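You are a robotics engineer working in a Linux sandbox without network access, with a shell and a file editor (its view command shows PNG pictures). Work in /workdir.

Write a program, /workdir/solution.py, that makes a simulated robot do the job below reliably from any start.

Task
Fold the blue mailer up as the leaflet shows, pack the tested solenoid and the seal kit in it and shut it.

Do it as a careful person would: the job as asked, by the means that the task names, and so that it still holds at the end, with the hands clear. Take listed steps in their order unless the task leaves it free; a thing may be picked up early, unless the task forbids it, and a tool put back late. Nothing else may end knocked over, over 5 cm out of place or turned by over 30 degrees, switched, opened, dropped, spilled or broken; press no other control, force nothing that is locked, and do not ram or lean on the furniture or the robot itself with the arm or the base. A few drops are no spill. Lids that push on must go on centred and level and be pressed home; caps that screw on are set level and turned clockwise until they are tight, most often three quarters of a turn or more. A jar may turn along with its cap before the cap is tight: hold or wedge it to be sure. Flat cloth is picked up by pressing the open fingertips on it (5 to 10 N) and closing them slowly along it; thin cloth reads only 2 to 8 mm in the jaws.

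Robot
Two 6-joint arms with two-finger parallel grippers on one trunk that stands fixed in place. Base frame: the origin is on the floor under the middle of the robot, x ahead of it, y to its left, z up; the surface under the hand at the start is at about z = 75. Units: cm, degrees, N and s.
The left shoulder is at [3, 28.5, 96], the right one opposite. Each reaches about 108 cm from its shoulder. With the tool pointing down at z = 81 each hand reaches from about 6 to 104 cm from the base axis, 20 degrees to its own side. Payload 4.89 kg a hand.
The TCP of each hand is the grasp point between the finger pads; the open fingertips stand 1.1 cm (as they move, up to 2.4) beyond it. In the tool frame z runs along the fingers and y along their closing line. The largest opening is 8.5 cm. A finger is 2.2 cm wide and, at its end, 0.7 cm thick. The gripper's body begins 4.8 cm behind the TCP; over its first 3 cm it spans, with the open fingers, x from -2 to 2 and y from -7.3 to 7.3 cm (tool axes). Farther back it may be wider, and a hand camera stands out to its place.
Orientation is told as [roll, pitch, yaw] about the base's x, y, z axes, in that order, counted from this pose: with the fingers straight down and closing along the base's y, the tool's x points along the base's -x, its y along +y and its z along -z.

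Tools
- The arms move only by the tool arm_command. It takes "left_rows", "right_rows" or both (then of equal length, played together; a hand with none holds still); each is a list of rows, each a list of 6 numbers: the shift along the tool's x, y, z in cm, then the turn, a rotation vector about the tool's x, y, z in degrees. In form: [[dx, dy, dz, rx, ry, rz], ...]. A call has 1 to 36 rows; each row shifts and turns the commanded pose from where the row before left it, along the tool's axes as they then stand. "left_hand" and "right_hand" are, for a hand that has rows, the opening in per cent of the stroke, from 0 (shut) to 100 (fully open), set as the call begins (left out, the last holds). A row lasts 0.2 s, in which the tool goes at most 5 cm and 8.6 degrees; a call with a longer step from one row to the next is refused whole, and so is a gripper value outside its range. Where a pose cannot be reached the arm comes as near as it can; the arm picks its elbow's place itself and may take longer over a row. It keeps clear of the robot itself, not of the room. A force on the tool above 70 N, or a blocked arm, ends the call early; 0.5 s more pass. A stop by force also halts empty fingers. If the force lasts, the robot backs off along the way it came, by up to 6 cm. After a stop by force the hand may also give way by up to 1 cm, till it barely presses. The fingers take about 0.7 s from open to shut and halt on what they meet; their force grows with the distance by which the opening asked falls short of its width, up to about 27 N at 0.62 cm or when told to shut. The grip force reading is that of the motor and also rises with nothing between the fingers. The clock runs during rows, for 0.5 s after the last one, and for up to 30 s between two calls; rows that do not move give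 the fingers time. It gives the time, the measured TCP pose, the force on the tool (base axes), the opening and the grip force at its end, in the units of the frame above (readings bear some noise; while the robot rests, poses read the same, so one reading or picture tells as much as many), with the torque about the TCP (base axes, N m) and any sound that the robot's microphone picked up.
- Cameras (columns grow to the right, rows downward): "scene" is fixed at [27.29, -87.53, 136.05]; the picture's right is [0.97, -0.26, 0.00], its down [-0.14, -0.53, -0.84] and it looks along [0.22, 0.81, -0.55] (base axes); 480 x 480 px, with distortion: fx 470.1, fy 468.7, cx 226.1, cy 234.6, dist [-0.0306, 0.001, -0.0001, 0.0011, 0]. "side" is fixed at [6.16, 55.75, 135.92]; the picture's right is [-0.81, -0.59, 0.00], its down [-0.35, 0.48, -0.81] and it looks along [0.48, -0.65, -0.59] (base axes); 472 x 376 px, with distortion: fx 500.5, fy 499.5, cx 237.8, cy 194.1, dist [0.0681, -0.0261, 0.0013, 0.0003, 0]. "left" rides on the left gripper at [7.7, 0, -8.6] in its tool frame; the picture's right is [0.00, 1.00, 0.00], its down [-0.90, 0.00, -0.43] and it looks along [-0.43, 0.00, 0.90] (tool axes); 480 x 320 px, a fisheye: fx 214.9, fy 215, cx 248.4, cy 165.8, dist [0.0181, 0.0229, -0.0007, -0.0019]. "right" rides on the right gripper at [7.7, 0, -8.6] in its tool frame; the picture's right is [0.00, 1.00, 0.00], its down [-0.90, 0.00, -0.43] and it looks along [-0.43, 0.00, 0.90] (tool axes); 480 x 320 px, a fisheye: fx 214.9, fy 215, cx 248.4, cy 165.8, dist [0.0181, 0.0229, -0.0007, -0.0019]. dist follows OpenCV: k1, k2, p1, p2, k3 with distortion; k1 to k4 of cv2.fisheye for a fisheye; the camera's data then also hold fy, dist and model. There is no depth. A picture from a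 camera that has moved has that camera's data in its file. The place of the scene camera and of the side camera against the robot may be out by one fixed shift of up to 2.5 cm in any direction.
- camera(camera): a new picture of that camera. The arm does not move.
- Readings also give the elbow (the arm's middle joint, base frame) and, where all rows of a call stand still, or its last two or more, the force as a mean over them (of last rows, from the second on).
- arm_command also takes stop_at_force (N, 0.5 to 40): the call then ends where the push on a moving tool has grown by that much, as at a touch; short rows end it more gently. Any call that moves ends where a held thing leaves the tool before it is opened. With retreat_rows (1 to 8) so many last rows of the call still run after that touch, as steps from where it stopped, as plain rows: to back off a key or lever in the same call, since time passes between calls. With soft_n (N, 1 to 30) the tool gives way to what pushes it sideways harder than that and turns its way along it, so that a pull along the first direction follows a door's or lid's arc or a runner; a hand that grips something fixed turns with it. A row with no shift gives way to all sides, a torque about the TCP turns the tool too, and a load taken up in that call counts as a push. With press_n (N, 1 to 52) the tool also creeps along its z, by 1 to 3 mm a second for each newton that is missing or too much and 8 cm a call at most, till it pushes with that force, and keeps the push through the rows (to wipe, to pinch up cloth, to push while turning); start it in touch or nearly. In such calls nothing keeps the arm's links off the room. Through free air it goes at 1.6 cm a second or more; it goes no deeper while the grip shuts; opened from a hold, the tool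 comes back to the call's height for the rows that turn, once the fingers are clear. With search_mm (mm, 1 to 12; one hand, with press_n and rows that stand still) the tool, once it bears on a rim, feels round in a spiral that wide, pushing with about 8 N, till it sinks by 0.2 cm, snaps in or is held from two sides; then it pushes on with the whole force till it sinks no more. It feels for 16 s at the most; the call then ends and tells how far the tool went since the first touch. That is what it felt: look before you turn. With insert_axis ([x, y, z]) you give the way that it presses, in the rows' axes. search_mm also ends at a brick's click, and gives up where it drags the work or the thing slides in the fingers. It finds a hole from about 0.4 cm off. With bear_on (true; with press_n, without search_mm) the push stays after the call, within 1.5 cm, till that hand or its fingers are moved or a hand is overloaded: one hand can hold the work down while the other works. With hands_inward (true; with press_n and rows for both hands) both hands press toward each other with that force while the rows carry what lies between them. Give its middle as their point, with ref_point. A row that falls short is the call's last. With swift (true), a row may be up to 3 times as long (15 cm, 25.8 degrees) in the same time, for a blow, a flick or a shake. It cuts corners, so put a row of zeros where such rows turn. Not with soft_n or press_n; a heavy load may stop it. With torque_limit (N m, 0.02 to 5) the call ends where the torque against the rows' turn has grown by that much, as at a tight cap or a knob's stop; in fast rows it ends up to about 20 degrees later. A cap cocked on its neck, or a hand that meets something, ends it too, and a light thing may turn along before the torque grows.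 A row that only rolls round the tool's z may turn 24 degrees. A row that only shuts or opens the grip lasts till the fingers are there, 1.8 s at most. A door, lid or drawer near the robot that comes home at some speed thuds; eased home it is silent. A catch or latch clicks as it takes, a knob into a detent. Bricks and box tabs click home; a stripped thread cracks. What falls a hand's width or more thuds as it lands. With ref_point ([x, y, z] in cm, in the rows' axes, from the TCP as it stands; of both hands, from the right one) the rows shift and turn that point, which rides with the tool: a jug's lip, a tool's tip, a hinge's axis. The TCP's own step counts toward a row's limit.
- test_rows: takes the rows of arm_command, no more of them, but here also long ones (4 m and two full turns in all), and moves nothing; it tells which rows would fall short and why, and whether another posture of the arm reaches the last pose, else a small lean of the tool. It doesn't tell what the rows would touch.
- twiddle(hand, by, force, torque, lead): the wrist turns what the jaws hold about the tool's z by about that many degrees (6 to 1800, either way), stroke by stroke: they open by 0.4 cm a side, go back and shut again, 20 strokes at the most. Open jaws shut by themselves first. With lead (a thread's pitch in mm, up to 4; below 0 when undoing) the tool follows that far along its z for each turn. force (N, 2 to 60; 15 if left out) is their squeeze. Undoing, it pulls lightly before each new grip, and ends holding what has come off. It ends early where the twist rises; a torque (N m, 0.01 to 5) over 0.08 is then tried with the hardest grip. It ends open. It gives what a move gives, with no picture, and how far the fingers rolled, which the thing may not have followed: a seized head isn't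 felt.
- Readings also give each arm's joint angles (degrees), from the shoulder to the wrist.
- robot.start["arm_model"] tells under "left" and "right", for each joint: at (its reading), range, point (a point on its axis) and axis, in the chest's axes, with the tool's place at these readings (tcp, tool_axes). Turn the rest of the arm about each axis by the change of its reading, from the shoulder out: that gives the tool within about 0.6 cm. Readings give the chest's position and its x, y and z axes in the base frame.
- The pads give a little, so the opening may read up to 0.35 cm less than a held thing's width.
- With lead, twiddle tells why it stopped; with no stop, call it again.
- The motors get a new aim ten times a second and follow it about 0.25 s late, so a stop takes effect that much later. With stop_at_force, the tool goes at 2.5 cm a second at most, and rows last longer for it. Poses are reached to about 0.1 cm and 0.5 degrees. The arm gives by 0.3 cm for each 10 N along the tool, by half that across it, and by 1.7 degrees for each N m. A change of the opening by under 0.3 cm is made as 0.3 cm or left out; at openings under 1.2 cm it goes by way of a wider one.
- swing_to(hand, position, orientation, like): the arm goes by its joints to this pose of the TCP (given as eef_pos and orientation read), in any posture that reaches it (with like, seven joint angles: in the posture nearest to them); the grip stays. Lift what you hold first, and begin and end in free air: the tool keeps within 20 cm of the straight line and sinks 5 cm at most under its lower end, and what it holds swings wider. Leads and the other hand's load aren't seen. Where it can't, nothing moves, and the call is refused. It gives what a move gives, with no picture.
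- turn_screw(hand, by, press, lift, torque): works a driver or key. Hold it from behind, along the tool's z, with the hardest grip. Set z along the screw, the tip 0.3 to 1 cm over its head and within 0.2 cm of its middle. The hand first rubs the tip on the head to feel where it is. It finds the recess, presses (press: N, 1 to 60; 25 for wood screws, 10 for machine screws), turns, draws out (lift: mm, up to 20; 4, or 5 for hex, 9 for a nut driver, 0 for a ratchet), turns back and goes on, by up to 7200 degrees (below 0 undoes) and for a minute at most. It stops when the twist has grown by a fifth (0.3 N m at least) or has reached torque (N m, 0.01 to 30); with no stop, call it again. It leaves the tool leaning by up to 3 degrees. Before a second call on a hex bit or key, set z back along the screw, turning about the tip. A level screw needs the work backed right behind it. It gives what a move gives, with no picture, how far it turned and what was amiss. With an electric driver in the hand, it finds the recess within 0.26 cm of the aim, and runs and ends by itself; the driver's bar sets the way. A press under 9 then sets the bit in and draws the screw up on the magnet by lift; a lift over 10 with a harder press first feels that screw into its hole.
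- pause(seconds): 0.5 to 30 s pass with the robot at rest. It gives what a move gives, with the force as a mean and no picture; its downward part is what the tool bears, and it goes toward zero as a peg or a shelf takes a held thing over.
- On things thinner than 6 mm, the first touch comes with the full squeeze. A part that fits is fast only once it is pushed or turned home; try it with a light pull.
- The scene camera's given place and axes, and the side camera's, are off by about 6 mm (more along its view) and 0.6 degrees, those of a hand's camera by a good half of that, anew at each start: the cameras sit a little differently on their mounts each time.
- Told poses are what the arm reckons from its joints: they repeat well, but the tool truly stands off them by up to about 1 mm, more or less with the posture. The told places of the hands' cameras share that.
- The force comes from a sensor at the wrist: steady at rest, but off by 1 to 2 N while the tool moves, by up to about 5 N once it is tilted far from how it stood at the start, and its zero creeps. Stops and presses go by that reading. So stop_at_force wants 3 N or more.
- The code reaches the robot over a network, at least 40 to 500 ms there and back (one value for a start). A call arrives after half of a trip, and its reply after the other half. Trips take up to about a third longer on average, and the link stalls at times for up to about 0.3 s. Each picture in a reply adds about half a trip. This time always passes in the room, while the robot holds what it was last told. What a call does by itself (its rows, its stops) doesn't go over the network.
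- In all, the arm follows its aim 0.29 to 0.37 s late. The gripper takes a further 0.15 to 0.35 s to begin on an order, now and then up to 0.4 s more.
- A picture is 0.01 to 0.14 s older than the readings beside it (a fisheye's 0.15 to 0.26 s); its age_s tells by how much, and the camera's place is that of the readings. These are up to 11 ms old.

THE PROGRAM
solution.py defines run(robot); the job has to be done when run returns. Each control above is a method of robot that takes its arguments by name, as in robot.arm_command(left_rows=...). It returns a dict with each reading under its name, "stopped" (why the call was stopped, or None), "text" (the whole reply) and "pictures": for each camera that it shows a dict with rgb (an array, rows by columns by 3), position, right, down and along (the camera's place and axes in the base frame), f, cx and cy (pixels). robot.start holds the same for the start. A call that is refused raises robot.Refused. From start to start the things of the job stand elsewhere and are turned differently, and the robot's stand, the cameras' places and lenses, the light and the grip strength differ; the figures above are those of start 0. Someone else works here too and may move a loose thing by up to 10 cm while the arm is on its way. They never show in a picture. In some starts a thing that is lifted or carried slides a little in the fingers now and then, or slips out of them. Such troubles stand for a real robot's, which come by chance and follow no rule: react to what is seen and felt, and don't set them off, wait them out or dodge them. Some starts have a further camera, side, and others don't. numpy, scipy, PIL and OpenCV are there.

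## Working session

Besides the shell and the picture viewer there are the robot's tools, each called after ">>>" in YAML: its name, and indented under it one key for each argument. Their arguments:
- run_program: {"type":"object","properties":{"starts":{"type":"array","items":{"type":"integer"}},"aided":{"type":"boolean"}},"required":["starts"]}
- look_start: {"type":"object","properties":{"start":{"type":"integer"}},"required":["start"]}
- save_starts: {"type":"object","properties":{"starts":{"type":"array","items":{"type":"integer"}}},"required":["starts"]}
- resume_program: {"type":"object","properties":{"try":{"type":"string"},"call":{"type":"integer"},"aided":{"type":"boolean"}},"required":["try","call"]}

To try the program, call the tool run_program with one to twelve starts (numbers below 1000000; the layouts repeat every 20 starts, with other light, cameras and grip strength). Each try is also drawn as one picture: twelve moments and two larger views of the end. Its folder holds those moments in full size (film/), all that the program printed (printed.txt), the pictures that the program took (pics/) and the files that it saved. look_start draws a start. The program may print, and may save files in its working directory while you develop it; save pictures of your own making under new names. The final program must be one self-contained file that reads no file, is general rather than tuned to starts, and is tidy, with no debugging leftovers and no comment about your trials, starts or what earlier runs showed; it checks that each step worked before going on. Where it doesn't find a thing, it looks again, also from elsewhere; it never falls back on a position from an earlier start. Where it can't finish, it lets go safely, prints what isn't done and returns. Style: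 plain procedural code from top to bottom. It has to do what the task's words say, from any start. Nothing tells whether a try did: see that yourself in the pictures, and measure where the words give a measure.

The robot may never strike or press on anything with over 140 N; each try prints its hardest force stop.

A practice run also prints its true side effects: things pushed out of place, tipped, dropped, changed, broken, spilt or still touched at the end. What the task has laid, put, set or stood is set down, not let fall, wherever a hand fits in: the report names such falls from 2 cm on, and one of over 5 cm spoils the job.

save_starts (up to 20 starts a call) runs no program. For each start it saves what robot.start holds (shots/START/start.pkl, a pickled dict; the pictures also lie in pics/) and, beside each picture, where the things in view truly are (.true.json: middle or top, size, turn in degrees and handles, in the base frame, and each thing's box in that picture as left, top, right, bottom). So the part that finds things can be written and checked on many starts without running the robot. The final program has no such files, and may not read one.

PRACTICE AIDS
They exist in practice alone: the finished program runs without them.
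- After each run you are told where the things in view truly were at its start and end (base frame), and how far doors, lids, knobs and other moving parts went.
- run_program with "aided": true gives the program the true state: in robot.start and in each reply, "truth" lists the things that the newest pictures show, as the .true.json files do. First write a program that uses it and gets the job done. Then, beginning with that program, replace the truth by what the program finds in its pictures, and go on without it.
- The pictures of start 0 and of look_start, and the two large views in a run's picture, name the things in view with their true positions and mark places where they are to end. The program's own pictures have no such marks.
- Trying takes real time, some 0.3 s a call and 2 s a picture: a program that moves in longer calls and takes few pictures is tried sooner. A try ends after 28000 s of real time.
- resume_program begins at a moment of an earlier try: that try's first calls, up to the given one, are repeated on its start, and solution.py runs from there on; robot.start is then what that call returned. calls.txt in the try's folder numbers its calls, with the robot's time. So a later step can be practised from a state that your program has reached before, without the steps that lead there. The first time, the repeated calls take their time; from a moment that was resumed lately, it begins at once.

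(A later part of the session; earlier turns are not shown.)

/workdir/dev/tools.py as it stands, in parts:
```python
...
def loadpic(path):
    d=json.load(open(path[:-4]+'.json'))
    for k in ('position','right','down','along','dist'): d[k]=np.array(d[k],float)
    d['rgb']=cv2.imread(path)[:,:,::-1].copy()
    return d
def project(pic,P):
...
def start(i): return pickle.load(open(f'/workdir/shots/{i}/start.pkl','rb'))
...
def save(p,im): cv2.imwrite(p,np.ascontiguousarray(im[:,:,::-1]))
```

View /workdir/v/a.png

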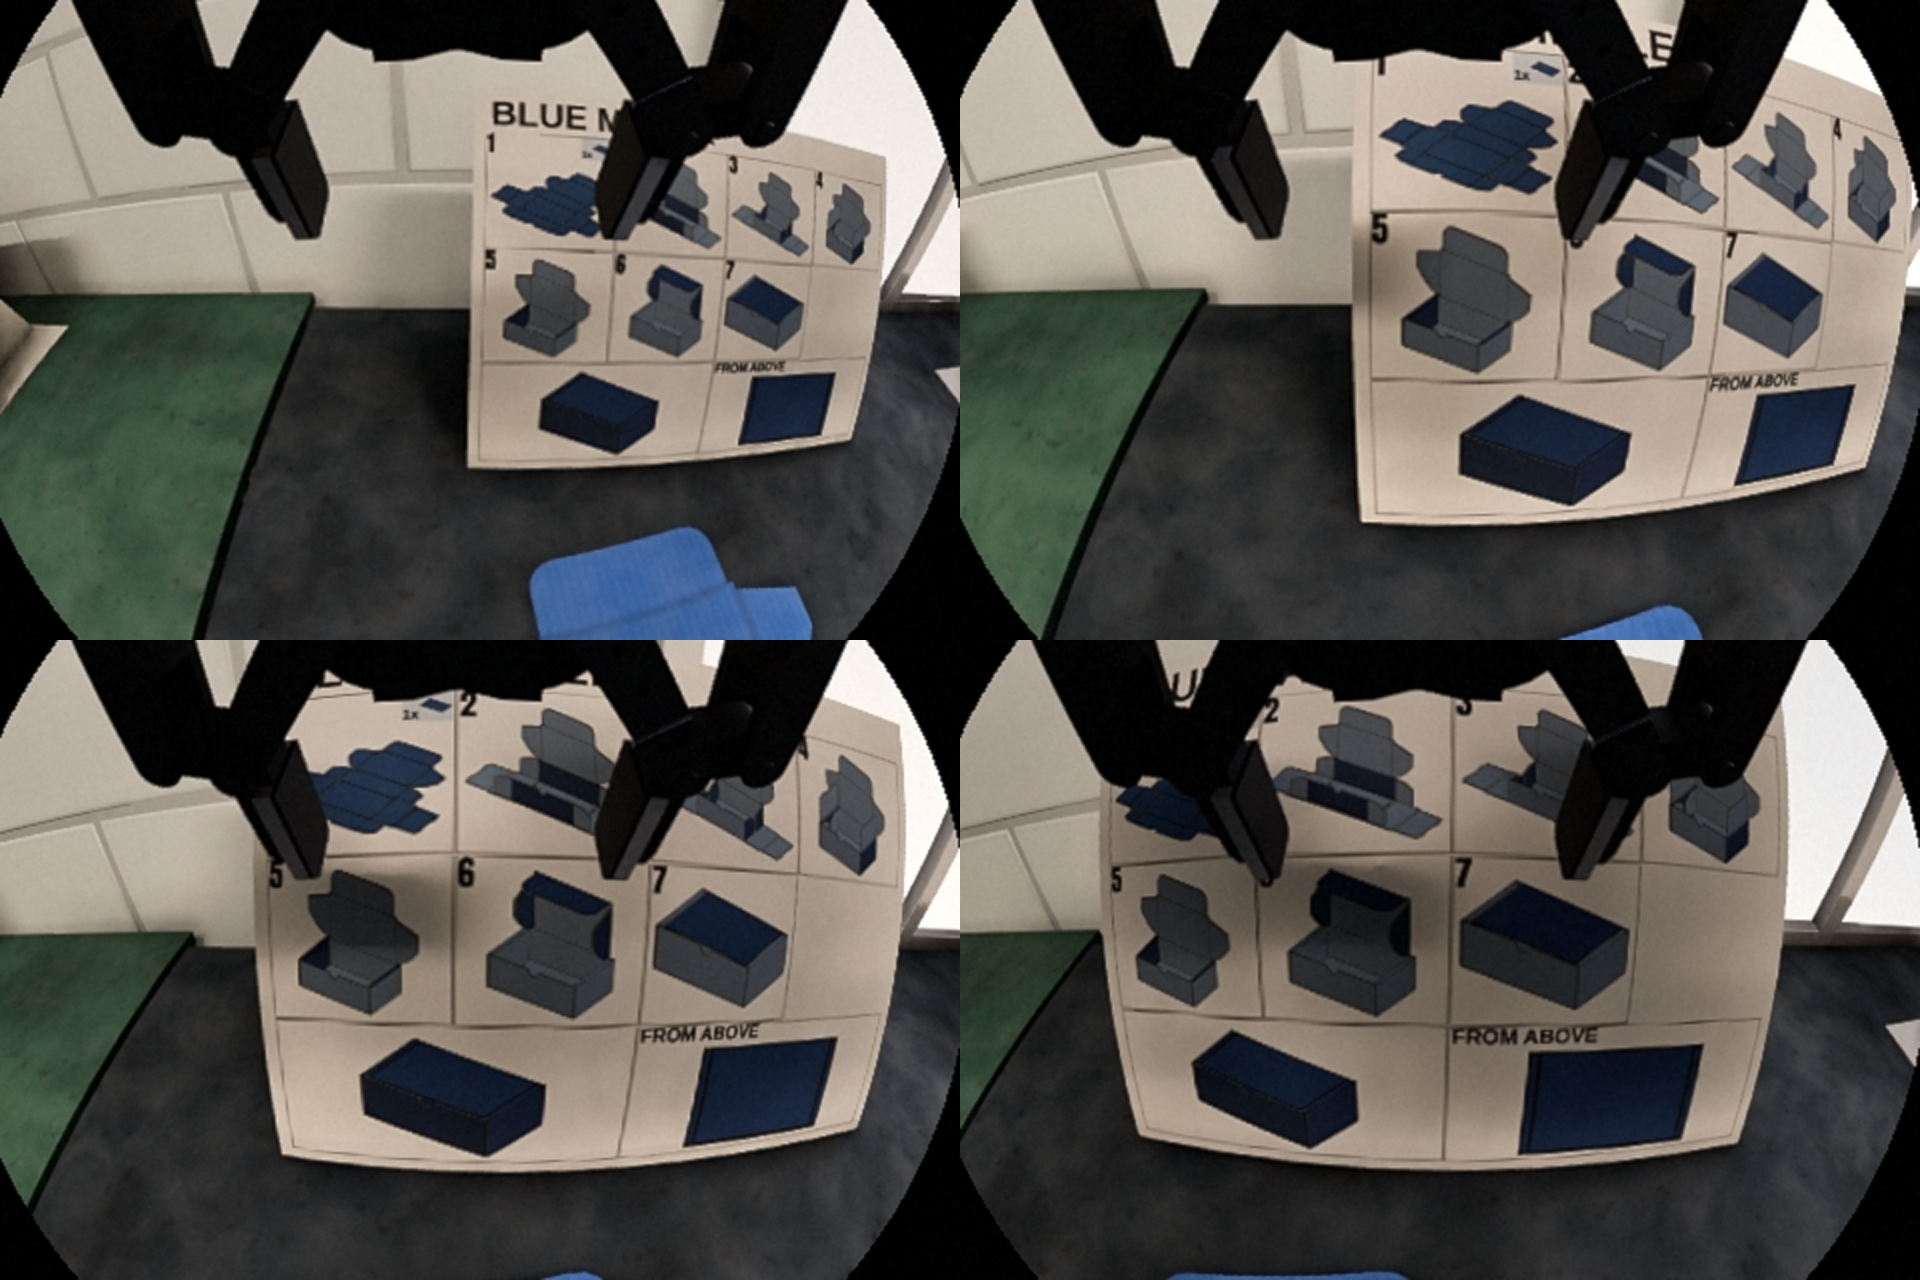

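View /workdir/v/b.png

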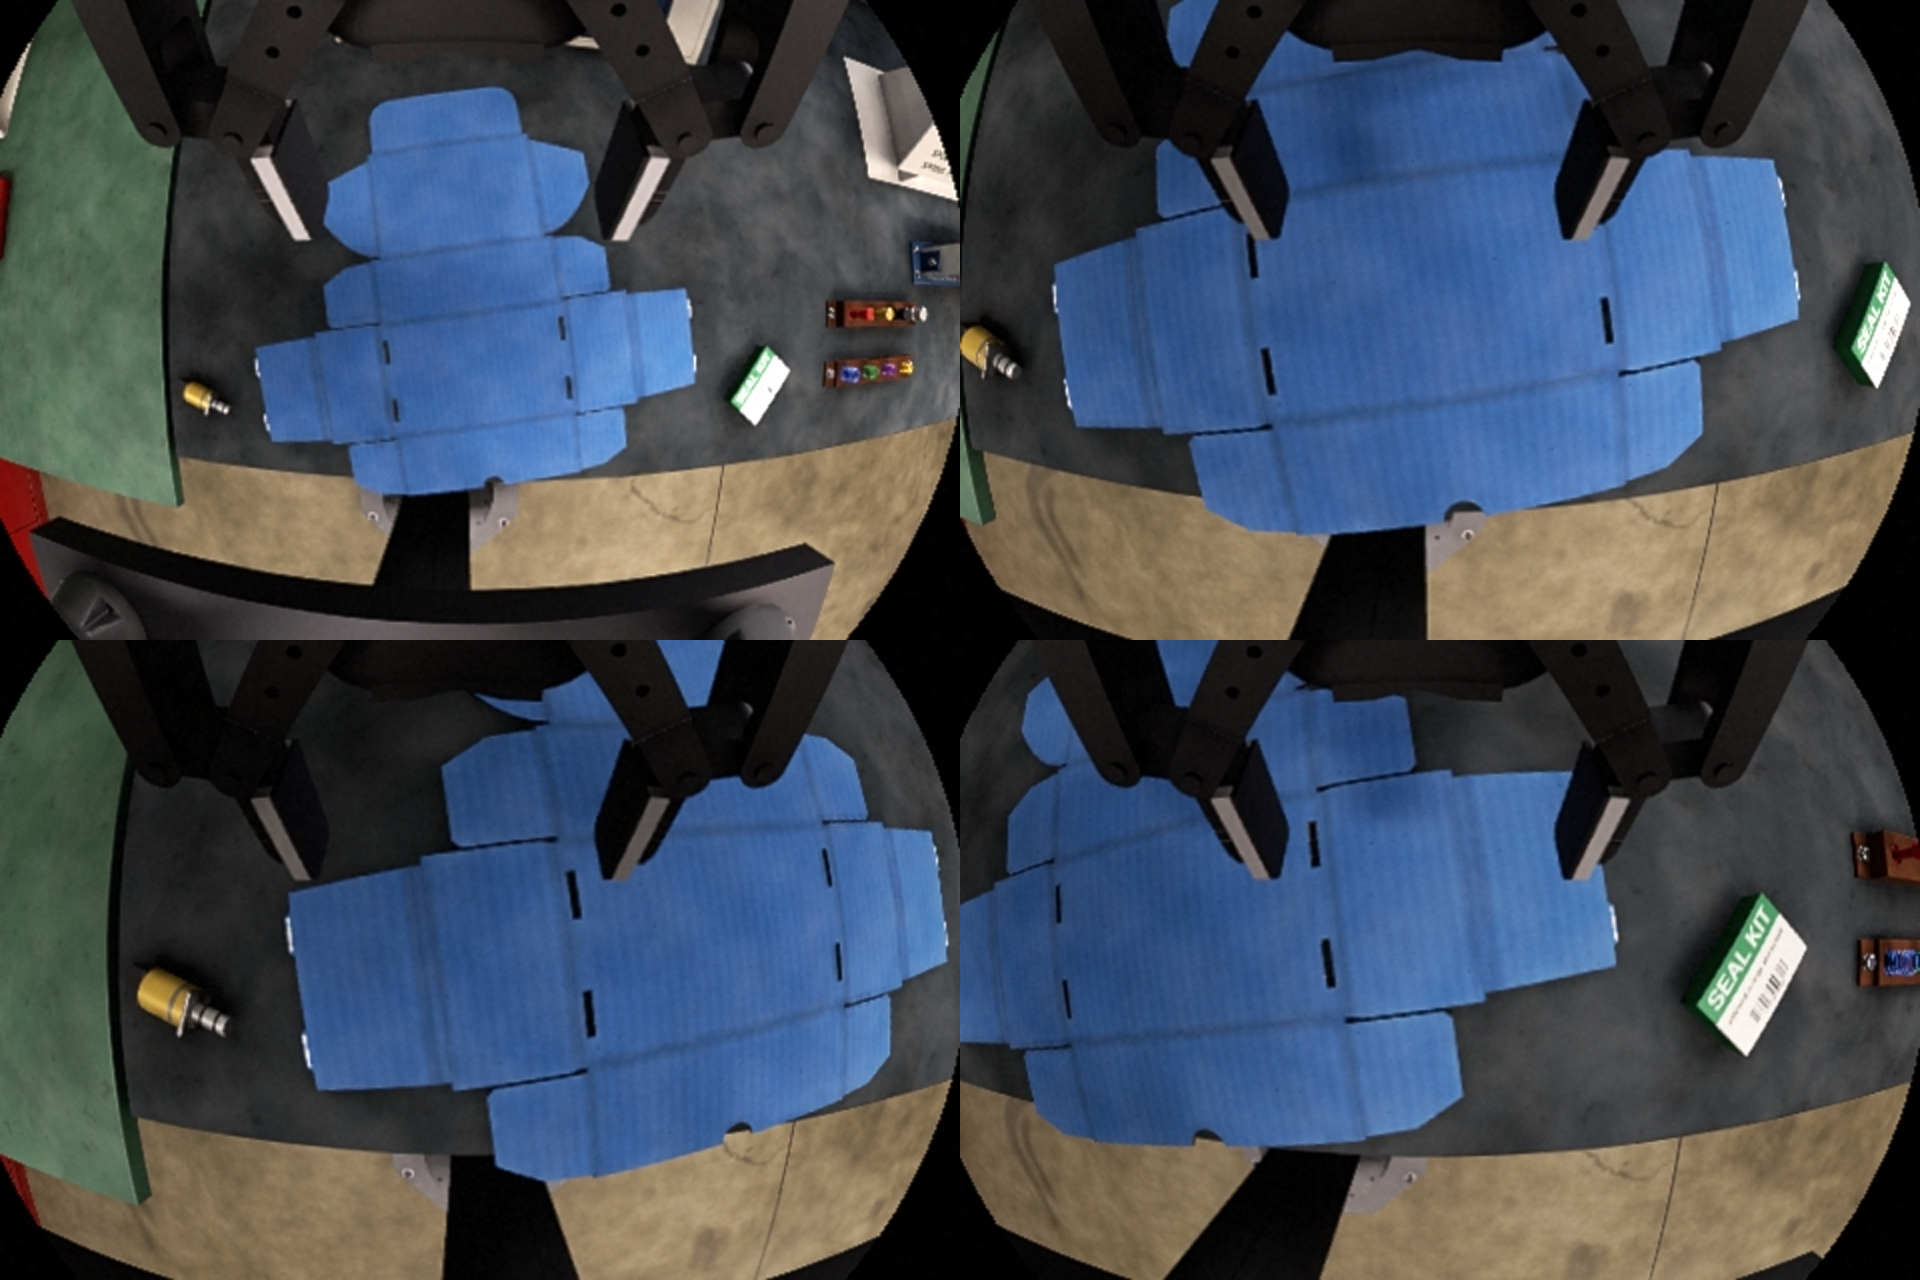

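View /workdir/runs/003_start0/film.png

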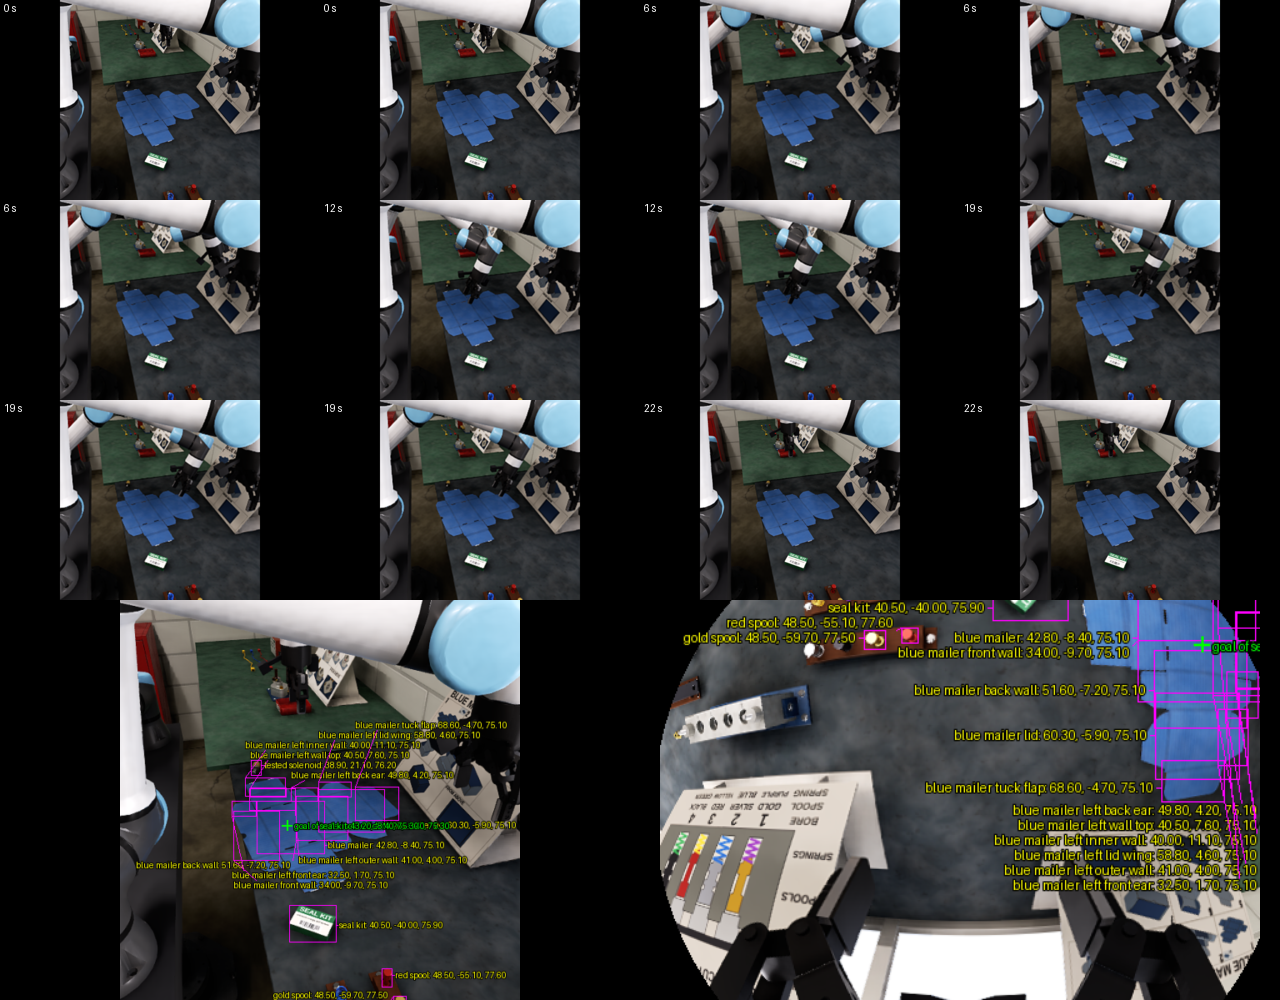

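```bash
cd /workdir/dev; python3 -c "
from tools import *
fs=sorted(glob.glob('../runs/003_start0/pics/*left.png'))[-5:]
c=np.array([42.8,-8.4,0]); a=np.radians(-82); ex=np.array([np.cos(a),np.sin(a),0]); ey=np.array([-np.sin(a),np.cos(a),0])
res=0.03
def view(f,u0,u1,v0,v1,res):
    pic=loadpic(f)
    V,U=np.meshgrid(np.arange(v1,v0,-res),np.arange(u0,u1,res),indexing='ij')
    P=c+U[...,None]*ex+V[...,None]*ey+[0,0,75.2]
    uv=project(pic,P).astype(np.float32)
    im=cv2.remap(pic['rgb'],uv[...,0],uv[...,1],cv2.INTER_CUBIC)
    im=np.ascontiguousarray(im)
    for u in range(u0,u1+1):
      for v in range(v0,v1+1):
        p=(int((u-u0)/res),int((v1-v)/res)); cv2.circle(im,p,2 if u%5==0 and v%5==0 else 1,(255,255,0) if u%5==0 and v%5==0 else (255,150,150),-1)
        if u%5==0 and v%5==0: cv2.putText(im,f'{u},{v}',p,0,.4,(255,255,0))
    return im
save('../v/a.png',view(fs[2],-25,2,-14,14,0.022))
save('../v/b.png',view(fs[4],-16,16,4,31,0.022))
"
```

```text
(no output)
```

View /workdir/v/a.png

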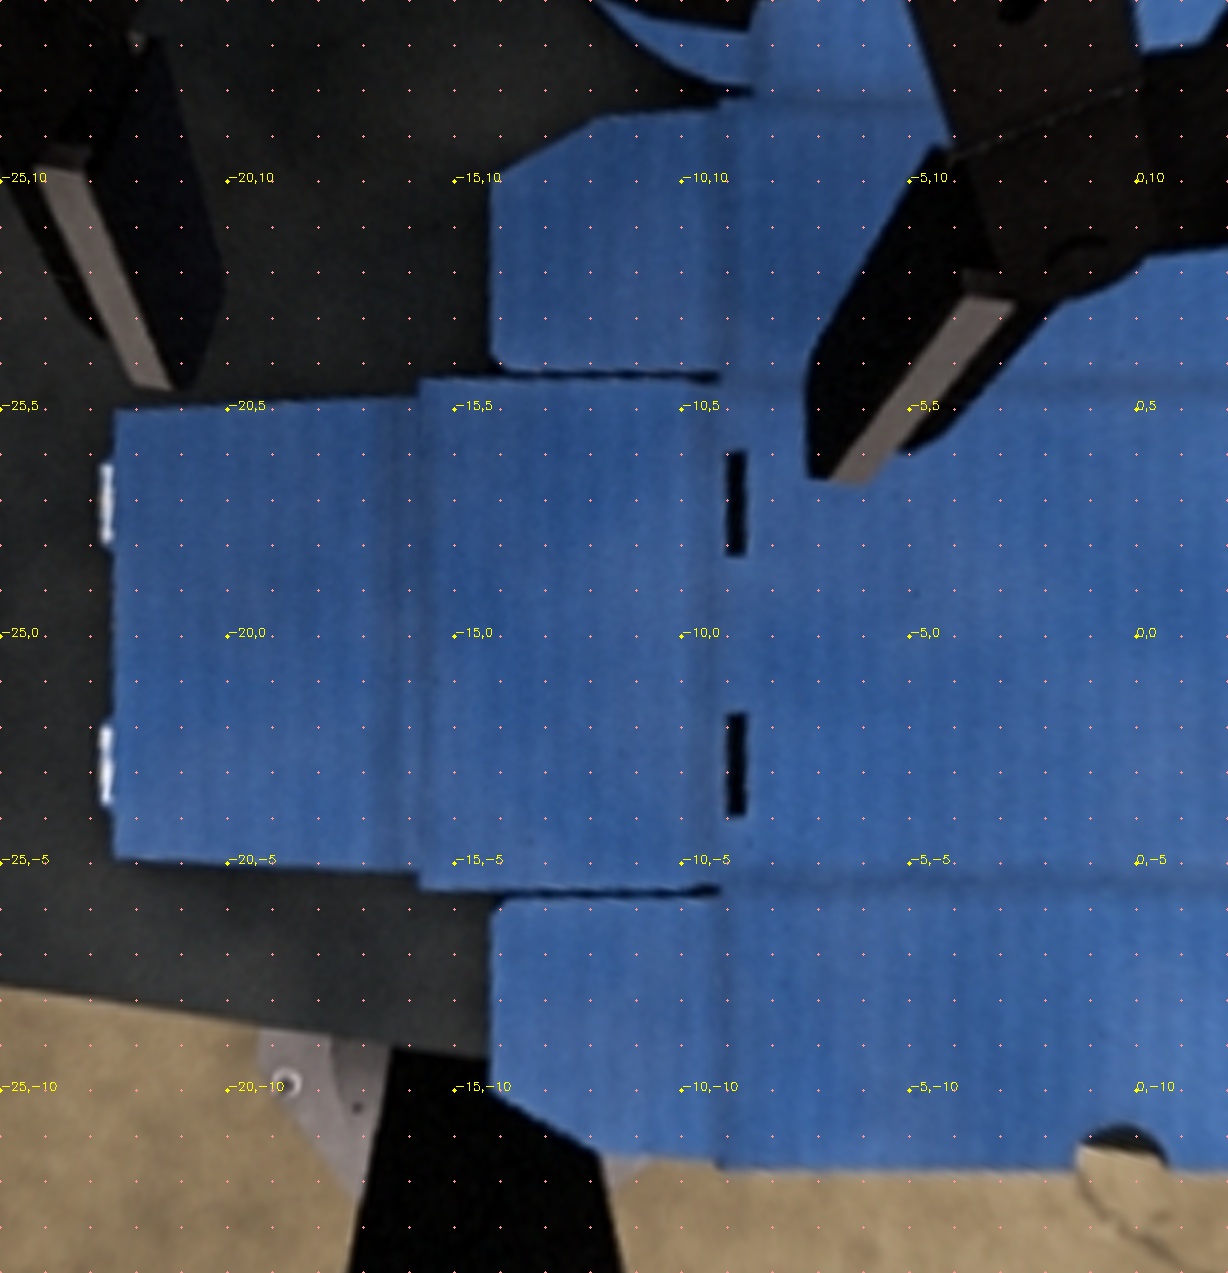

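View /workdir/v/b.png

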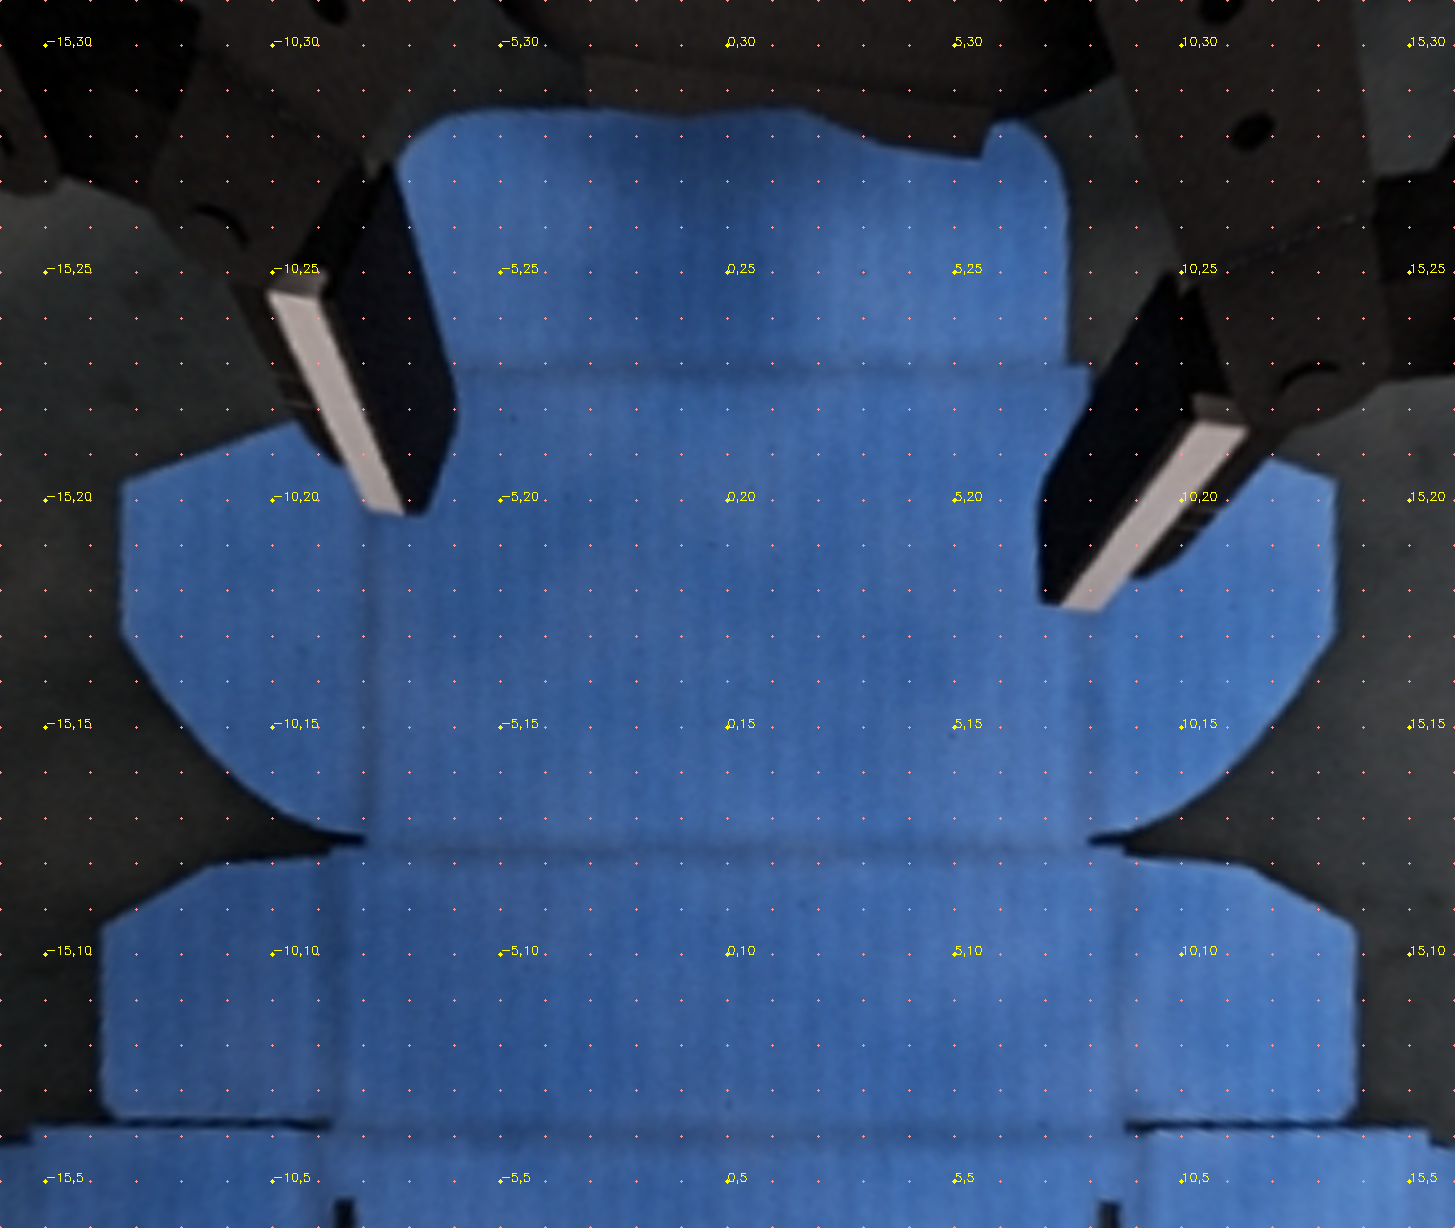

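```bash
cd /workdir; cat > dev/lib.py <<'EOF'
import numpy as np
import cv2
from scipy.spatial.transform import Rotation as Rot

DOWN = np.diag([-1.0, 1.0, -1.0])
S = {}
HANDS = ('left', 'right')

def unit(v):
    v = np.asarray(v, float)
    return v / np.linalg.norm(v)

def rot(axis, deg):
    return Rot.from_rotvec(unit(axis) * np.radians(deg)).as_matrix()

def pose(hand):
    reply = S['last']
    R = Rot.from_euler('xyz', reply[hand + '_orientation'], degrees=True).as_matrix() @ DOWN
    return np.array(reply[hand + '_eef_pos'], float), R

def rows_between(a, b, n):
    (p0, R0), (p1, R1) = a, b
    w = Rot.from_matrix(R0.T @ R1).as_rotvec()
    out = []
    for i in range(n):
        R = R0 @ Rot.from_rotvec(w * i / n).as_matrix()
        out.append([float(x) for x in (*(R.T @ (p1 - p0) / n), *np.degrees(w / n))])
    return out

def steps_for(a, b, step, turn):
    ang = np.degrees(Rot.from_matrix(a[1].T @ b[1]).magnitude())
    return max(1, int(np.ceil(max(np.linalg.norm(b[0] - a[0]) / step, ang / turn) - 1e-6)))

def plan(paths, step=4.0, turn=8.0, rest=0):
    paths = {h: [pose(h)] + list(p) for h, p in paths.items() if p}
    n = max(len(p) for p in paths.values())
    paths = {h: p + [p[-1]] * (n - len(p)) for h, p in paths.items()}
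    rows = {h: [] for h in paths}
    for i in range(n - 1):
        k = max(steps_for(p[i], p[i + 1], step, turn) for p in paths.values())
        for h, p in paths.items():
            rows[h] += rows_between(p[i], p[i + 1], k)
    for h in rows:
        rows[h] += [[0.0] * 6] * rest
    return rows

def move(paths, step=4.0, turn=8.0, rest=0, grip=None, **kw):
    rows = plan(paths, step, turn, rest)
    for h, g in (grip or {}).items():
        kw[h + '_hand'] = float(g)
    n = len(next(iter(rows.values())))
    for i in range(0, n, 36):
        S['last'] = S['robot'].arm_command(**{h + '_rows': r[i:i + 36] for h, r in rows.items()}, **kw)
        if S['last']['stopped']:
            break
    return S['last']

def still(hand, n=3, grip=None, **kw):
    if grip is not None: kw[hand + '_hand'] = float(grip)
    S['last'] = S['robot'].arm_command(**{hand + '_rows': [[0.0] * 6] * n}, **kw)
    return S['last']

def frame(z, y):
    z = unit(z); y = np.asarray(y, float); y = unit(y - z * (y @ z))
    return np.column_stack([np.cross(y, z), y, z])

def at(point, R, off=(0, 0, 2.4)):
    """Pose (base) that puts the tool point off at a mailer-frame point with mailer-frame orientation R."""
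    c, B = S['box']
    return c + B @ (np.asarray(point, float) - R @ np.asarray(off, float)), B @ R

def where(hand, off=(0, 0, 2.4)):
    c, B = S['box']; p, R = pose(hand)
    return B.T @ (p + R @ np.asarray(off, float) - c)

def force(hand):
    return S['box'][1].T @ np.array(S['last'][hand + '_wrist_force'])

# ---- practice helpers
def things(r):
    t = r.get('truth') or []
    if isinstance(t, dict): t = t.get('things', t)
    return {x['name'].replace('blue mailer ', ''): x for x in t}

def true_box(r):
    m = things(r)['blue mailer']
    S['box'] = (np.array([m['centre'][0], m['centre'][1], 75.0]), rot([0, 0, 1], m['yaw']))

def short(n): return ''.join(w[0] for w in n.split()).upper() if n != 'lid' else 'LID'

def show(tag, hands=HANDS, cam=None):
    r = S['last']
    s = f"{tag} t={r['t']}"
    for h in hands:
        s += f" | {h[0]} {np.round(where(h), 2)} F{np.round(force(h), 1)} w{r[h + '_grip_width']}"
    if r['stopped']: s += f" STOP {r['stopped']}"
    for k in r:
        if 'sound' in k or 'heard' in k: s += f" {k}:{r[k]}"
    if cam:
        for c in cam.split(): r = S['robot'].camera(camera=c)
    T = things(r)
    if T:
        s += '\n      ' + ' '.join(f"{short(n)}={T[n]['now']:.0f}" for n in sorted(T) if 'now' in T[n] and abs(T[n]['now']) >= 0.5)
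        if 'blue mailer' in T: m = T['blue mailer']; s += f"  box {m['centre']} {m['yaw']} tilt {m['tilt']}"
    print(s)
EOF
cat > dev/x2.py <<'EOF'
def run(robot):
    S['robot']=robot; S['last']=robot.start; true_box(robot.start)
    print(type(robot.start['truth']), list(things(robot.start)))
    Rr=frame([-0.3,0,-1],[-1,0,0])   # right hand leans to +u
    Rl=frame([0,0,-1],[-1,0,0])
    move({'right':[at([3,0,5],Rr)],'left':[at([-25,0,5],Rl)]},grip={'left':0,'right':0}); show('above')
    r=move({'right':[at([3,0,-0.5],Rr)]},step=0.3,stop_at_force=5); show('touch'); print(r['text'])
    still('right'); show('still')
    r=still('right',5,press_n=15,bear_on=True); show('press'); print(r['text'])
    move({'left':[at([-25,0,1],Rl)]}); show('l')
    move({'left':[at([-25,0,-0.5],Rl)]},step=0.15,stop_at_force=4); show('ltouch')
    still('left'); show('still')
    still('left'); show('still')
    z=where('left')[2]
    move({'left':[at([-25,0,z-0.2],Rl)]},rest=3); show('deeper')
    still('left'); show('still')
    still('left'); show('still')
    move({'left':[at([-25,0,z+0.12],Rl)]},rest=3); show('up')
    move({'left':[at([-22.5,0,z+0.12],Rl)]},step=0.15,stop_at_force=4); show('edge')
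    still('left'); show('still',cam='left')
    p=where('left'); L=-9.33-(p[0]+0.7)
    for a in (3,6,10,15,20,30):
        a=np.radians(a)
        move({'left':[at([-9.33-(L-0.03)*np.cos(a)-0.7+(0.5 if a>0.2 else 0),0,z+0.12+L*np.sin(a)*(0.85 if a>0.2 else 1)],Rl)]},step=0.4,rest=2); show('lift',cam='left')
    robot.camera(camera='scene'); robot.camera(camera='side')
EOF
cat dev/lib.py dev/x2.py > solution.py
```

```text
(no output)
```

>>> run_program:
  starts: [14]
  aided: true

```text
start 14: the program ran to its end; ended at 36 s after 29 calls; force stops 0; side effects: post box is still touched; picture: runs/004_start14/film.png
truly, at the start (base frame, cm): blue mailer middle [53.2, -4.6, 75.1], turned -94.0 degrees; tested solenoid middle [44.4, 29.2, 76.2], turned -102.0 degrees; blue mailer inside top [53.6, -4.6, 75.3], turned -94.0 degrees; seal kit middle [63.7, -27.4, 75.9], turned 180.0 degrees; red spool middle [53.5, -45.1, 77.6], turned -90.0 degrees; gold spool middle [53.5, -49.7, 77.5], turned -90.0 degrees; blue mailer left inner wall middle [54.5, 15.1, 75.1], turned to 0.0 degrees (shut 90.0, open 0.0); black spool middle [53.5, -54.3, 77.4], turned -90.0 degrees; blue mailer left wall top middle [54.3, 11.5, 75.1], turned to 0.0 degrees (shut 90.0, open 0.0); blue mailer left outer wall middle [54.0, 8.0, 75.1], turned to -0.0 degrees (shut 90.0, open 0.0); blue spring middle [46.0, -45.1, 76.7], turned -90.0 degrees; blue mailer left front ear middle [45.2, 7.4, 75.1], turned to -0.0 degrees (shut 90.0, open 0.0); blue mailer right inner wall middle [52.0, -24.3, 75.1], turned to 0.0 degrees (shut 90.0, open 0.0); blue mailer left back ear middle [62.7, 6.3, 75.1], turned to 0.0 degrees (shut 90.0, open 0.0); silver spool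 middle [53.5, -58.9, 77.3], turned -90.0 degrees; green spring middle [46.0, -49.7, 76.6], turned -90.0 degrees
truly, at the end (base frame, cm): blue mailer middle [53.3, -4.5, 75.1], turned -94.0 degrees; tested solenoid middle [44.4, 29.2, 76.2], turned -102.0 degrees; blue mailer inside top [53.7, -4.5, 75.3], turned -94.0 degrees; seal kit middle [63.7, -27.4, 75.9], turned 180.0 degrees; blue mailer left inner wall middle [54.6, 15.2, 75.2], turned to -0.0 degrees (shut 90.0, open 0.0); blue mailer right outer wall middle [52.5, -17.1, 75.1], turned to 0.0 degrees (shut 90.0, open 0.0); blue mailer front wall middle [44.5, -4.0, 75.2], turned to 0.0 degrees (shut 90.0, open 0.0); blue mailer back wall middle [62.2, -5.1, 75.1], turned to 0.0 degrees (shut 90.0, open 0.0); blue mailer left wall top middle [54.3, 11.6, 75.2], turned to -0.0 degrees (shut 90.0, open 0.0); blue mailer right front ear middle [43.8, -15.4, 75.2], turned to 0.0 degrees (shut 90.0, open 0.0); blue mailer right back ear middle [61.3, -16.6, 75.2], turned to 0.0 degrees (shut 90.0, open 0.0); blue mailer right wall top middle [52.3, -20.7, 75.2], turned to -0.0 degrees (shut 90.0, open 0.0); blue mailer left outer wall middle [54.1, 8.1, 75.1], turned to 0.0 degrees (shut 90.0, open 0.0); blue mailer right inner wall middle [52.1, -24.2, 75.2], turned to -0.0 degrees (shut 90.0, open 0.0); blue mailer left back ear middle [62.8, 6.4, 75.2], turned to 0.0 degrees (shut 90.0, open 0.0); blue mailer left front ear middle [45.3, 7.5, 75.2], turned to 0.0 degrees (shut 90.0, open 0.0)
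truly, parts that move: blue mailer left inner wall turns from 90 (shut) to 0 (open) degrees: 0 at the start, 0 to 0 on the way, -0 at the end; blue mailer left wall top turns from 90 (shut) to 0 (open) degrees: 0 at the start, 0 to 0 on the way, -0 at the end; blue mailer left outer wall turns from 90 (shut) to 0 (open) degrees: -0 at the start, -0 to -0 on the way, 0 at the end; blue mailer left front ear turns from 90 (shut) to 0 (open) degrees: -0 at the start, -0 to -0 on the way, 0 at the end; blue mailer right inner wall turns from 90 (shut) to 0 (open) degrees: 0 at the start, 0 to 0 on the way, -0 at the end; blue mailer left back ear turns from 90 (shut) to 0 (open) degrees: 0 at the start, 0 to 0 on the way, 0 at the end; blue mailer right outer wall turns from 90 (shut) to 0 (open) degrees: -0 at the start, -0 to -0 on the way, 0 at the end; blue mailer front wall turns from 90 (shut) to 0 (open) degrees: 0 at the start, 0 to 0 on the way, 0 at the end
ed; the commanded pose now lies on the row's line, as far along as the tool got
        box [53.3, -4.5, 75.1] -94.0 tilt 0
still t=14.9 | l [-2.493e+01 -4.000e-02 -1.000e-02] F[ 0.1 -0.4  0.7] w0.0 | r [2.87 0.04 0.36] F[ 3.1 -2.9 15.2] w0.0
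        box [53.3, -4.5, 75.1] -94.0 tilt 0
still t=16.2 | l [-2.493e+01 -4.000e-02 -1.000e-02] F[ 0.2 -0.5  0.6] w0.0 | r [2.87 0.05 0.36] F[ 3.1 -2.8 15.2] w0.0
        box [53.3, -4.5, 75.1] -94.0 tilt 0
deeper t=17.7 | l [-2.498e+01  2.000e-02 -3.000e-02] F[ 0.5 -1.   4.3] w0.0 | r [2.87 0.05 0.36] F[ 2.9 -2.5 15.2] w0.0
        box [53.3, -4.5, 75.1] -94.0 tilt 0
still t=19.0 | l [-2.498e+01  2.000e-02 -3.000e-02] F[ 0.3 -0.9  4.4] w0.0 | r [2.87 0.05 0.36] F[ 2.9 -2.7 15. ] w0.0
        box [53.3, -4.5, 75.1] -94.0 tilt 0
still t=20.3 | l [-2.498e+01  2.000e-02 -3.000e-02] F[ 0.4 -0.9  4.4] w0.0 | r [2.86 0.05 0.36] F[ 3.  -2.4 15. ] w0.0
        box [53.3, -4.5, 75.1] -94.0 tilt 0
up t=21.8 | l [-2.503e+01 -1.000e-02 -2.000e-02] F[1.  1.1 2.8] w0.0 | r [2.86 0.05 0.36] F[ 2.9 -2.5 15.3] w0.0
        box [53.3, -4.5, 75.1] -94.0 tilt 0
edge t=23.2 | l [-2.485e+01  2.000e-02 -1.000e-02] F[ 0.2 -0.4  0.6] w0.0 | r [2.86 0.05 0.36] F[ 2.9 -2.7 15.4] w0.0 STOP stopped in row 4 (left hand): the force on the tool changed by as much as was asked; the commanded pose now lies on the row's line, as far along as the tool got
        box [53.3, -4.5, 75.1] -94.0 tilt 0
still t=24.5 | l [-2.481e+01  7.000e-02 -2.000e-02] F[-0.9 -0.9  2.8] w0.0 | r [2.86 0.05 0.36] F[ 2.7 -2.5 15.1] w0.0
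        box [53.3, -4.5, 75.1] -94.0 tilt 0
lift t=26.3 | l [-24.79  -0.05   0.82] F[-0.1 -0.   0.1] w0.0 | r [2.86 0.05 0.36] F[ 2.7 -2.7 15. ] w0.0
        box [53.3, -4.5, 75.1] -94.0 tilt 0
lift t=28.1 | l [-24.71  -0.04   1.64] F[ 0.   0.  -0.7] w0.0 | r [2.86 0.05 0.36] F[ 2.8 -2.6 15.3] w0.0
        box [53.3, -4.5, 75.1] -94.0 tilt 0
lift t=29.8 | l [-24.52   0.04   2.7 ] F[ 0.2 -0.2  0.4] w0.0 | r [2.85 0.05 0.36] F[ 2.5 -2.5 15.3] w0.0
        box [53.3, -4.5, 75.1] -94.0 tilt 0
lift t=31.6 | l [-23.75  -0.07   3.4 ] F[-0.3  0.4  0. ] w0.0 | r [2.85 0.06 0.36] F[ 2.5 -2.6 15.1] w0.0
        box [53.3, -4.5, 75.1] -94.0 tilt 0
lift t=33.4 | l [-2.346e+01  2.000e-02  4.430e+00] F[ 0.  -0.3  0.1] w0.0 | r [2.85 0.06 0.36] F[ 2.5 -2.5 15.4] w0.0
        box [53.3, -4.5, 75.1] -94.0 tilt 0
lift t=35.7 | l [-22.33   0.03   6.38] F[-0.3 -0.2 -0.1] w0.0 | r [2.85 0.06 0.36] F[ 2.5 -2.4 15.2] w0.0
        box [53.3, -4.5, 75.1] -94.0 tilt 0
```

```bash
cd /workdir; head -60 runs/004_start14/printed.txt | cut -c1-300 | grep -v -E "^(left|right)_(joint|elbow|grip|finger)|chest"
```

```text
<class 'list'> ['blue mailer', 'tested solenoid', 'inside', 'seal kit', 'red spool', 'gold spool', 'left inner wall', 'black spool', 'left wall top', 'left outer wall', 'blue spring', 'left front ear', 'right inner wall', 'left back ear', 'silver spool', 'green spring']
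above t=2.9 | l [-25.02  -0.05   5.08] F[0.6 0.  0.6] w0.0 | r [ 3.01 -0.01  5.03] F[-0.2 -0.8  0.7] w0.0
        box [53.2, -4.6, 75.1] -94.0 tilt 0
touch t=7.1 | l [-25.01  -0.04   5.09] F[0.6 0.2 0.4] w0.0 | r [ 2.98 -0.    0.41] F[ 0.  -0.4  2.1] w0.0 STOP stopped in row 18 (right hand): the force on the tool changed by as much as was asked; the commanded pose now lies on the row's line, as far along as the tool got
        box [53.3, -4.6, 75.1] -94.0 tilt 0
t: 7.1
left_eef_pos: [54.9, 20.35, 82.49]
left_orientation: [0.1, -0.1, -3.8]
left_wrist_force: [0.2, -0.6, 0.4]
left_moment: [0.08, 0.02, 0.0]
right_eef_pos: [52.95, -8.27, 77.71]
right_orientation: [17.0, 0.2, -4.1]
right_wrist_force: [-0.4, 0.0, 2.1]
right_moment: [0.0, -0.12, -0.04]
right joints allow a turn about the tool's z of: [150.0, -190.0]
stopped in row 18 (right hand): the force on the tool changed by as much as was asked; the commanded pose now lies on the row's line, as far along as the tool got
still t=8.4 | l [-25.01  -0.04   5.09] F[0.6 0.2 0.7] w0.0 | r [ 2.98 -0.    0.41] F[-0.4 -0.5  2.1] w0.0
        box [53.3, -4.6, 75.1] -94.0 tilt 0
press t=10.1 | l [-25.01  -0.06   5.11] F[0.5 0.1 0.5] w0.0 | r [2.88 0.04 0.36] F[ 3.2 -2.8 15.6] w0.0
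        box [53.3, -4.5, 75.1] -94.0 tilt 0
t: 10.1
left_eef_pos: [54.88, 20.35, 82.51]
left_orientation: [0.2, -0.1, -3.8]
left_wrist_force: [0.1, -0.5, 0.5]
left_mean force: [0.15, -0.52, 0.57]
left_moment: [0.08, 0.02, 0.01]
right_eef_pos: [52.99, -8.18, 77.65]
right_orientation: [17.1, 0.0, -4.1]
right_wrist_force: [-3.0, -3.0, 15.6]
right_mean force: [-3.24, -2.93, 11.96]
right_still pressing with: 15
right_moment: [-0.07, -0.07, -0.03]
right joints allow a turn about the tool's z of: [150.0, -190.0]
l t=11.2 | l [-24.98  -0.04   0.97] F[-0.1 -0.   0.2] w0.0 | r [2.88 0.04 0.36] F[ 2.9 -2.8 15.3] w0.0
        box [53.3, -4.5, 75.1] -94.0 tilt 0
ltouch t=13.6 | l [-2.492e+01 -4.000e-02 -2.000e-02] F[ 0.2 -0.4  0.4] w0.0 | r [2.87 0.04 0.36] F[ 3.2 -3.  15.4] w0.0 STOP stopped in row 9 (left hand): the force on the tool changed by as much as was asked; the commanded pose now lies on the row's line, as far along as the tool got
        box [53.3, -4.5, 75.1] -94.0 tilt 0
still t=14.9 | l [-2.493e+01 -4.000e-02 -1.000e-02] F[ 0.1 -0.4  0.7] w0.0 | r [2.87 0.04 0.36] F[ 3.1 -2.9 15.2] w0.0
        box [53.3, -4.5, 75.1] -94.0 tilt 0
still t=16.2 | l [-2.493e+01 -4.000e-02 -1.000e-02] F[ 0.2 -0.5  0.6] w0.0 | r [2.87 0.05 0.36] F[ 3.1 -2.8 15.2] w0.0
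```

```bash
cd /workdir; python3 - <<'EOF'
s=open('dev/lib.py').read()
s=s.replace("""    paths = {h: [pose(h)] + list(p) for h, p in paths.items() if p}""","""    paths = {h: [S['aim'][h]] + list(p) for h, p in paths.items() if p}""")
old=s[s.index("def move(paths"):s.index("def frame(")]
new='''def begin(robot):
    S['robot'] = robot; S['last'] = robot.start
    S['aim'] = {h: pose(h) for h in HANDS}
    np.set_printoptions(precision=2, suppress=True, linewidth=200)
    S['log'] = open('log.txt', 'w')
    for h in HANDS: sync(h)

def sync(hand):
    p, R = pose(hand)
    f = R.T @ np.array(S['last'][hand + '_wrist_force'])
    if np.linalg.norm(f) < 2: f = f * 0
    S['aim'][hand] = (p - R @ (f * [0.015, 0.015, 0.03]), R)

def send(rows, **kw):
    S['last'] = S['robot'].arm_command(**{h + '_rows': r for h, r in rows.items()}, **kw)
    S['calls'] = S.get('calls', 0) + 1
    for h, rs in rows.items():
        p, R = S['aim'][h]
        for r in rs:
            p, R = p + R @ r[:3], R @ Rot.from_rotvec(np.radians(r[3:])).as_matrix()
        S['aim'][h] = (p, R)
        if S['last']['stopped']:
            S['aim'][h] = pose(h)
        elif 'press_n' in kw or 'soft_n' in kw:
            sync(h)
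    return S['last']

def move(paths, step=4.0, turn=8.0, rest=0, grip=None, **kw):
    rows = plan(paths, step, turn, rest)
    for h, g in (grip or {}).items():
        kw[h + '_hand'] = float(g)
    n = len(next(iter(rows.values())))
    for i in range(0, n, 36):
        if send({h: r[i:i + 36] for h, r in rows.items()}, **kw)['stopped']:
            break
    return S['last']

def still(hand, n=3, grip=None, **kw):
    if grip is not None: kw[hand + '_hand'] = float(grip)
    return send({hand: [[0.0] * 6] * n}, **kw)

'''
s=s.replace(old,new)
s=s.replace("    print(s)\n","    log(s)\n\ndef log(*a):\n    print(*a, file=S['log'], flush=True)\n")
s=s.replace("""s += f" STOP {r['stopped']}\"""","""s += f" STOP {r['stopped'][:70]}\"""")
s=s.replace("""        for c in cam.split(): r = S['robot'].camera(camera=c)""","""        for c in cam.split():
            r = S['robot'].camera(camera=c); S['calls'] = S.get('calls', 0) + 1
            S['shot'] = S.get('shot', 0) + 1
            cv2.imwrite(f"s{S['shot']:03d}_{tag.split()[0]}_{c}.png", r['pictures'][c]['rgb'][:, :, ::-1])""")
s=s.replace("""s = f"{tag} t={r['t']}\"""","""s = f"#{S.get('calls', 0)} {tag}\"""")
s=s.replace("s += '\\n      ' + ' '","s += '  || ' + ' '")
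s=s.replace("""s += f"  box {m['centre']} {m['yaw']} tilt {m['tilt']}\"""","""s += f"  box {m['centre']} {m['yaw']:.0f}" + (f" tilt {m['tilt']}" if m['tilt'] else '')""")
open('dev/lib.py','w').write(s)
EOF
cat > dev/x2.py <<'EOF'
def run(robot):
    begin(robot); true_box(robot.start)
    Rr=frame([-0.3,0,-1],[-1,0,0])   # right hand leans to +u
    Rl=frame([0,0,-1],[-1,0,0])
    move({'right':[at([3,0,1.5],Rr)],'left':[at([-25,0,3],Rl)]},grip={'left':0,'right':0},rest=2); show('above')
    r=move({'right':[at([3,0,-0.5],Rr)]},step=0.3,stop_at_force=5); show('touch')
    r=still('right',5,press_n=20,bear_on=True); show('press')
    z=0.1
    move({'left':[at([-24.5,0,z],Rl)]},rest=3); show('up')
    move({'left':[at([-22.5,0,z],Rl)]},step=0.1,stop_at_force=4); show('edge')
    still('left'); show('still',cam='left')
    p=where('left'); L=-9.33-(p[0]+0.7)
    for a in (0,2,4,6,10,15,20,30,45,60):
        a=np.radians(a)
        move({'left':[at([-9.33-(L-0.08)*np.cos(a)-0.7,0,z+L*np.sin(a)*(0.85 if a>0.2 else 1)],Rl)]},step=0.4,rest=2); show('lift',cam='left' if 0.15<a<.4 else None)
    show('end',cam='scene side')
EOF
cat dev/lib.py dev/x2.py > solution.py
cat > dev/last.sh <<'EOF'
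#!/bin/bash
ls -d /workdir/runs/* | tail -${1:-1} | head -1
EOF
chmod +x dev/last.sh
```

```text
(no output)
```

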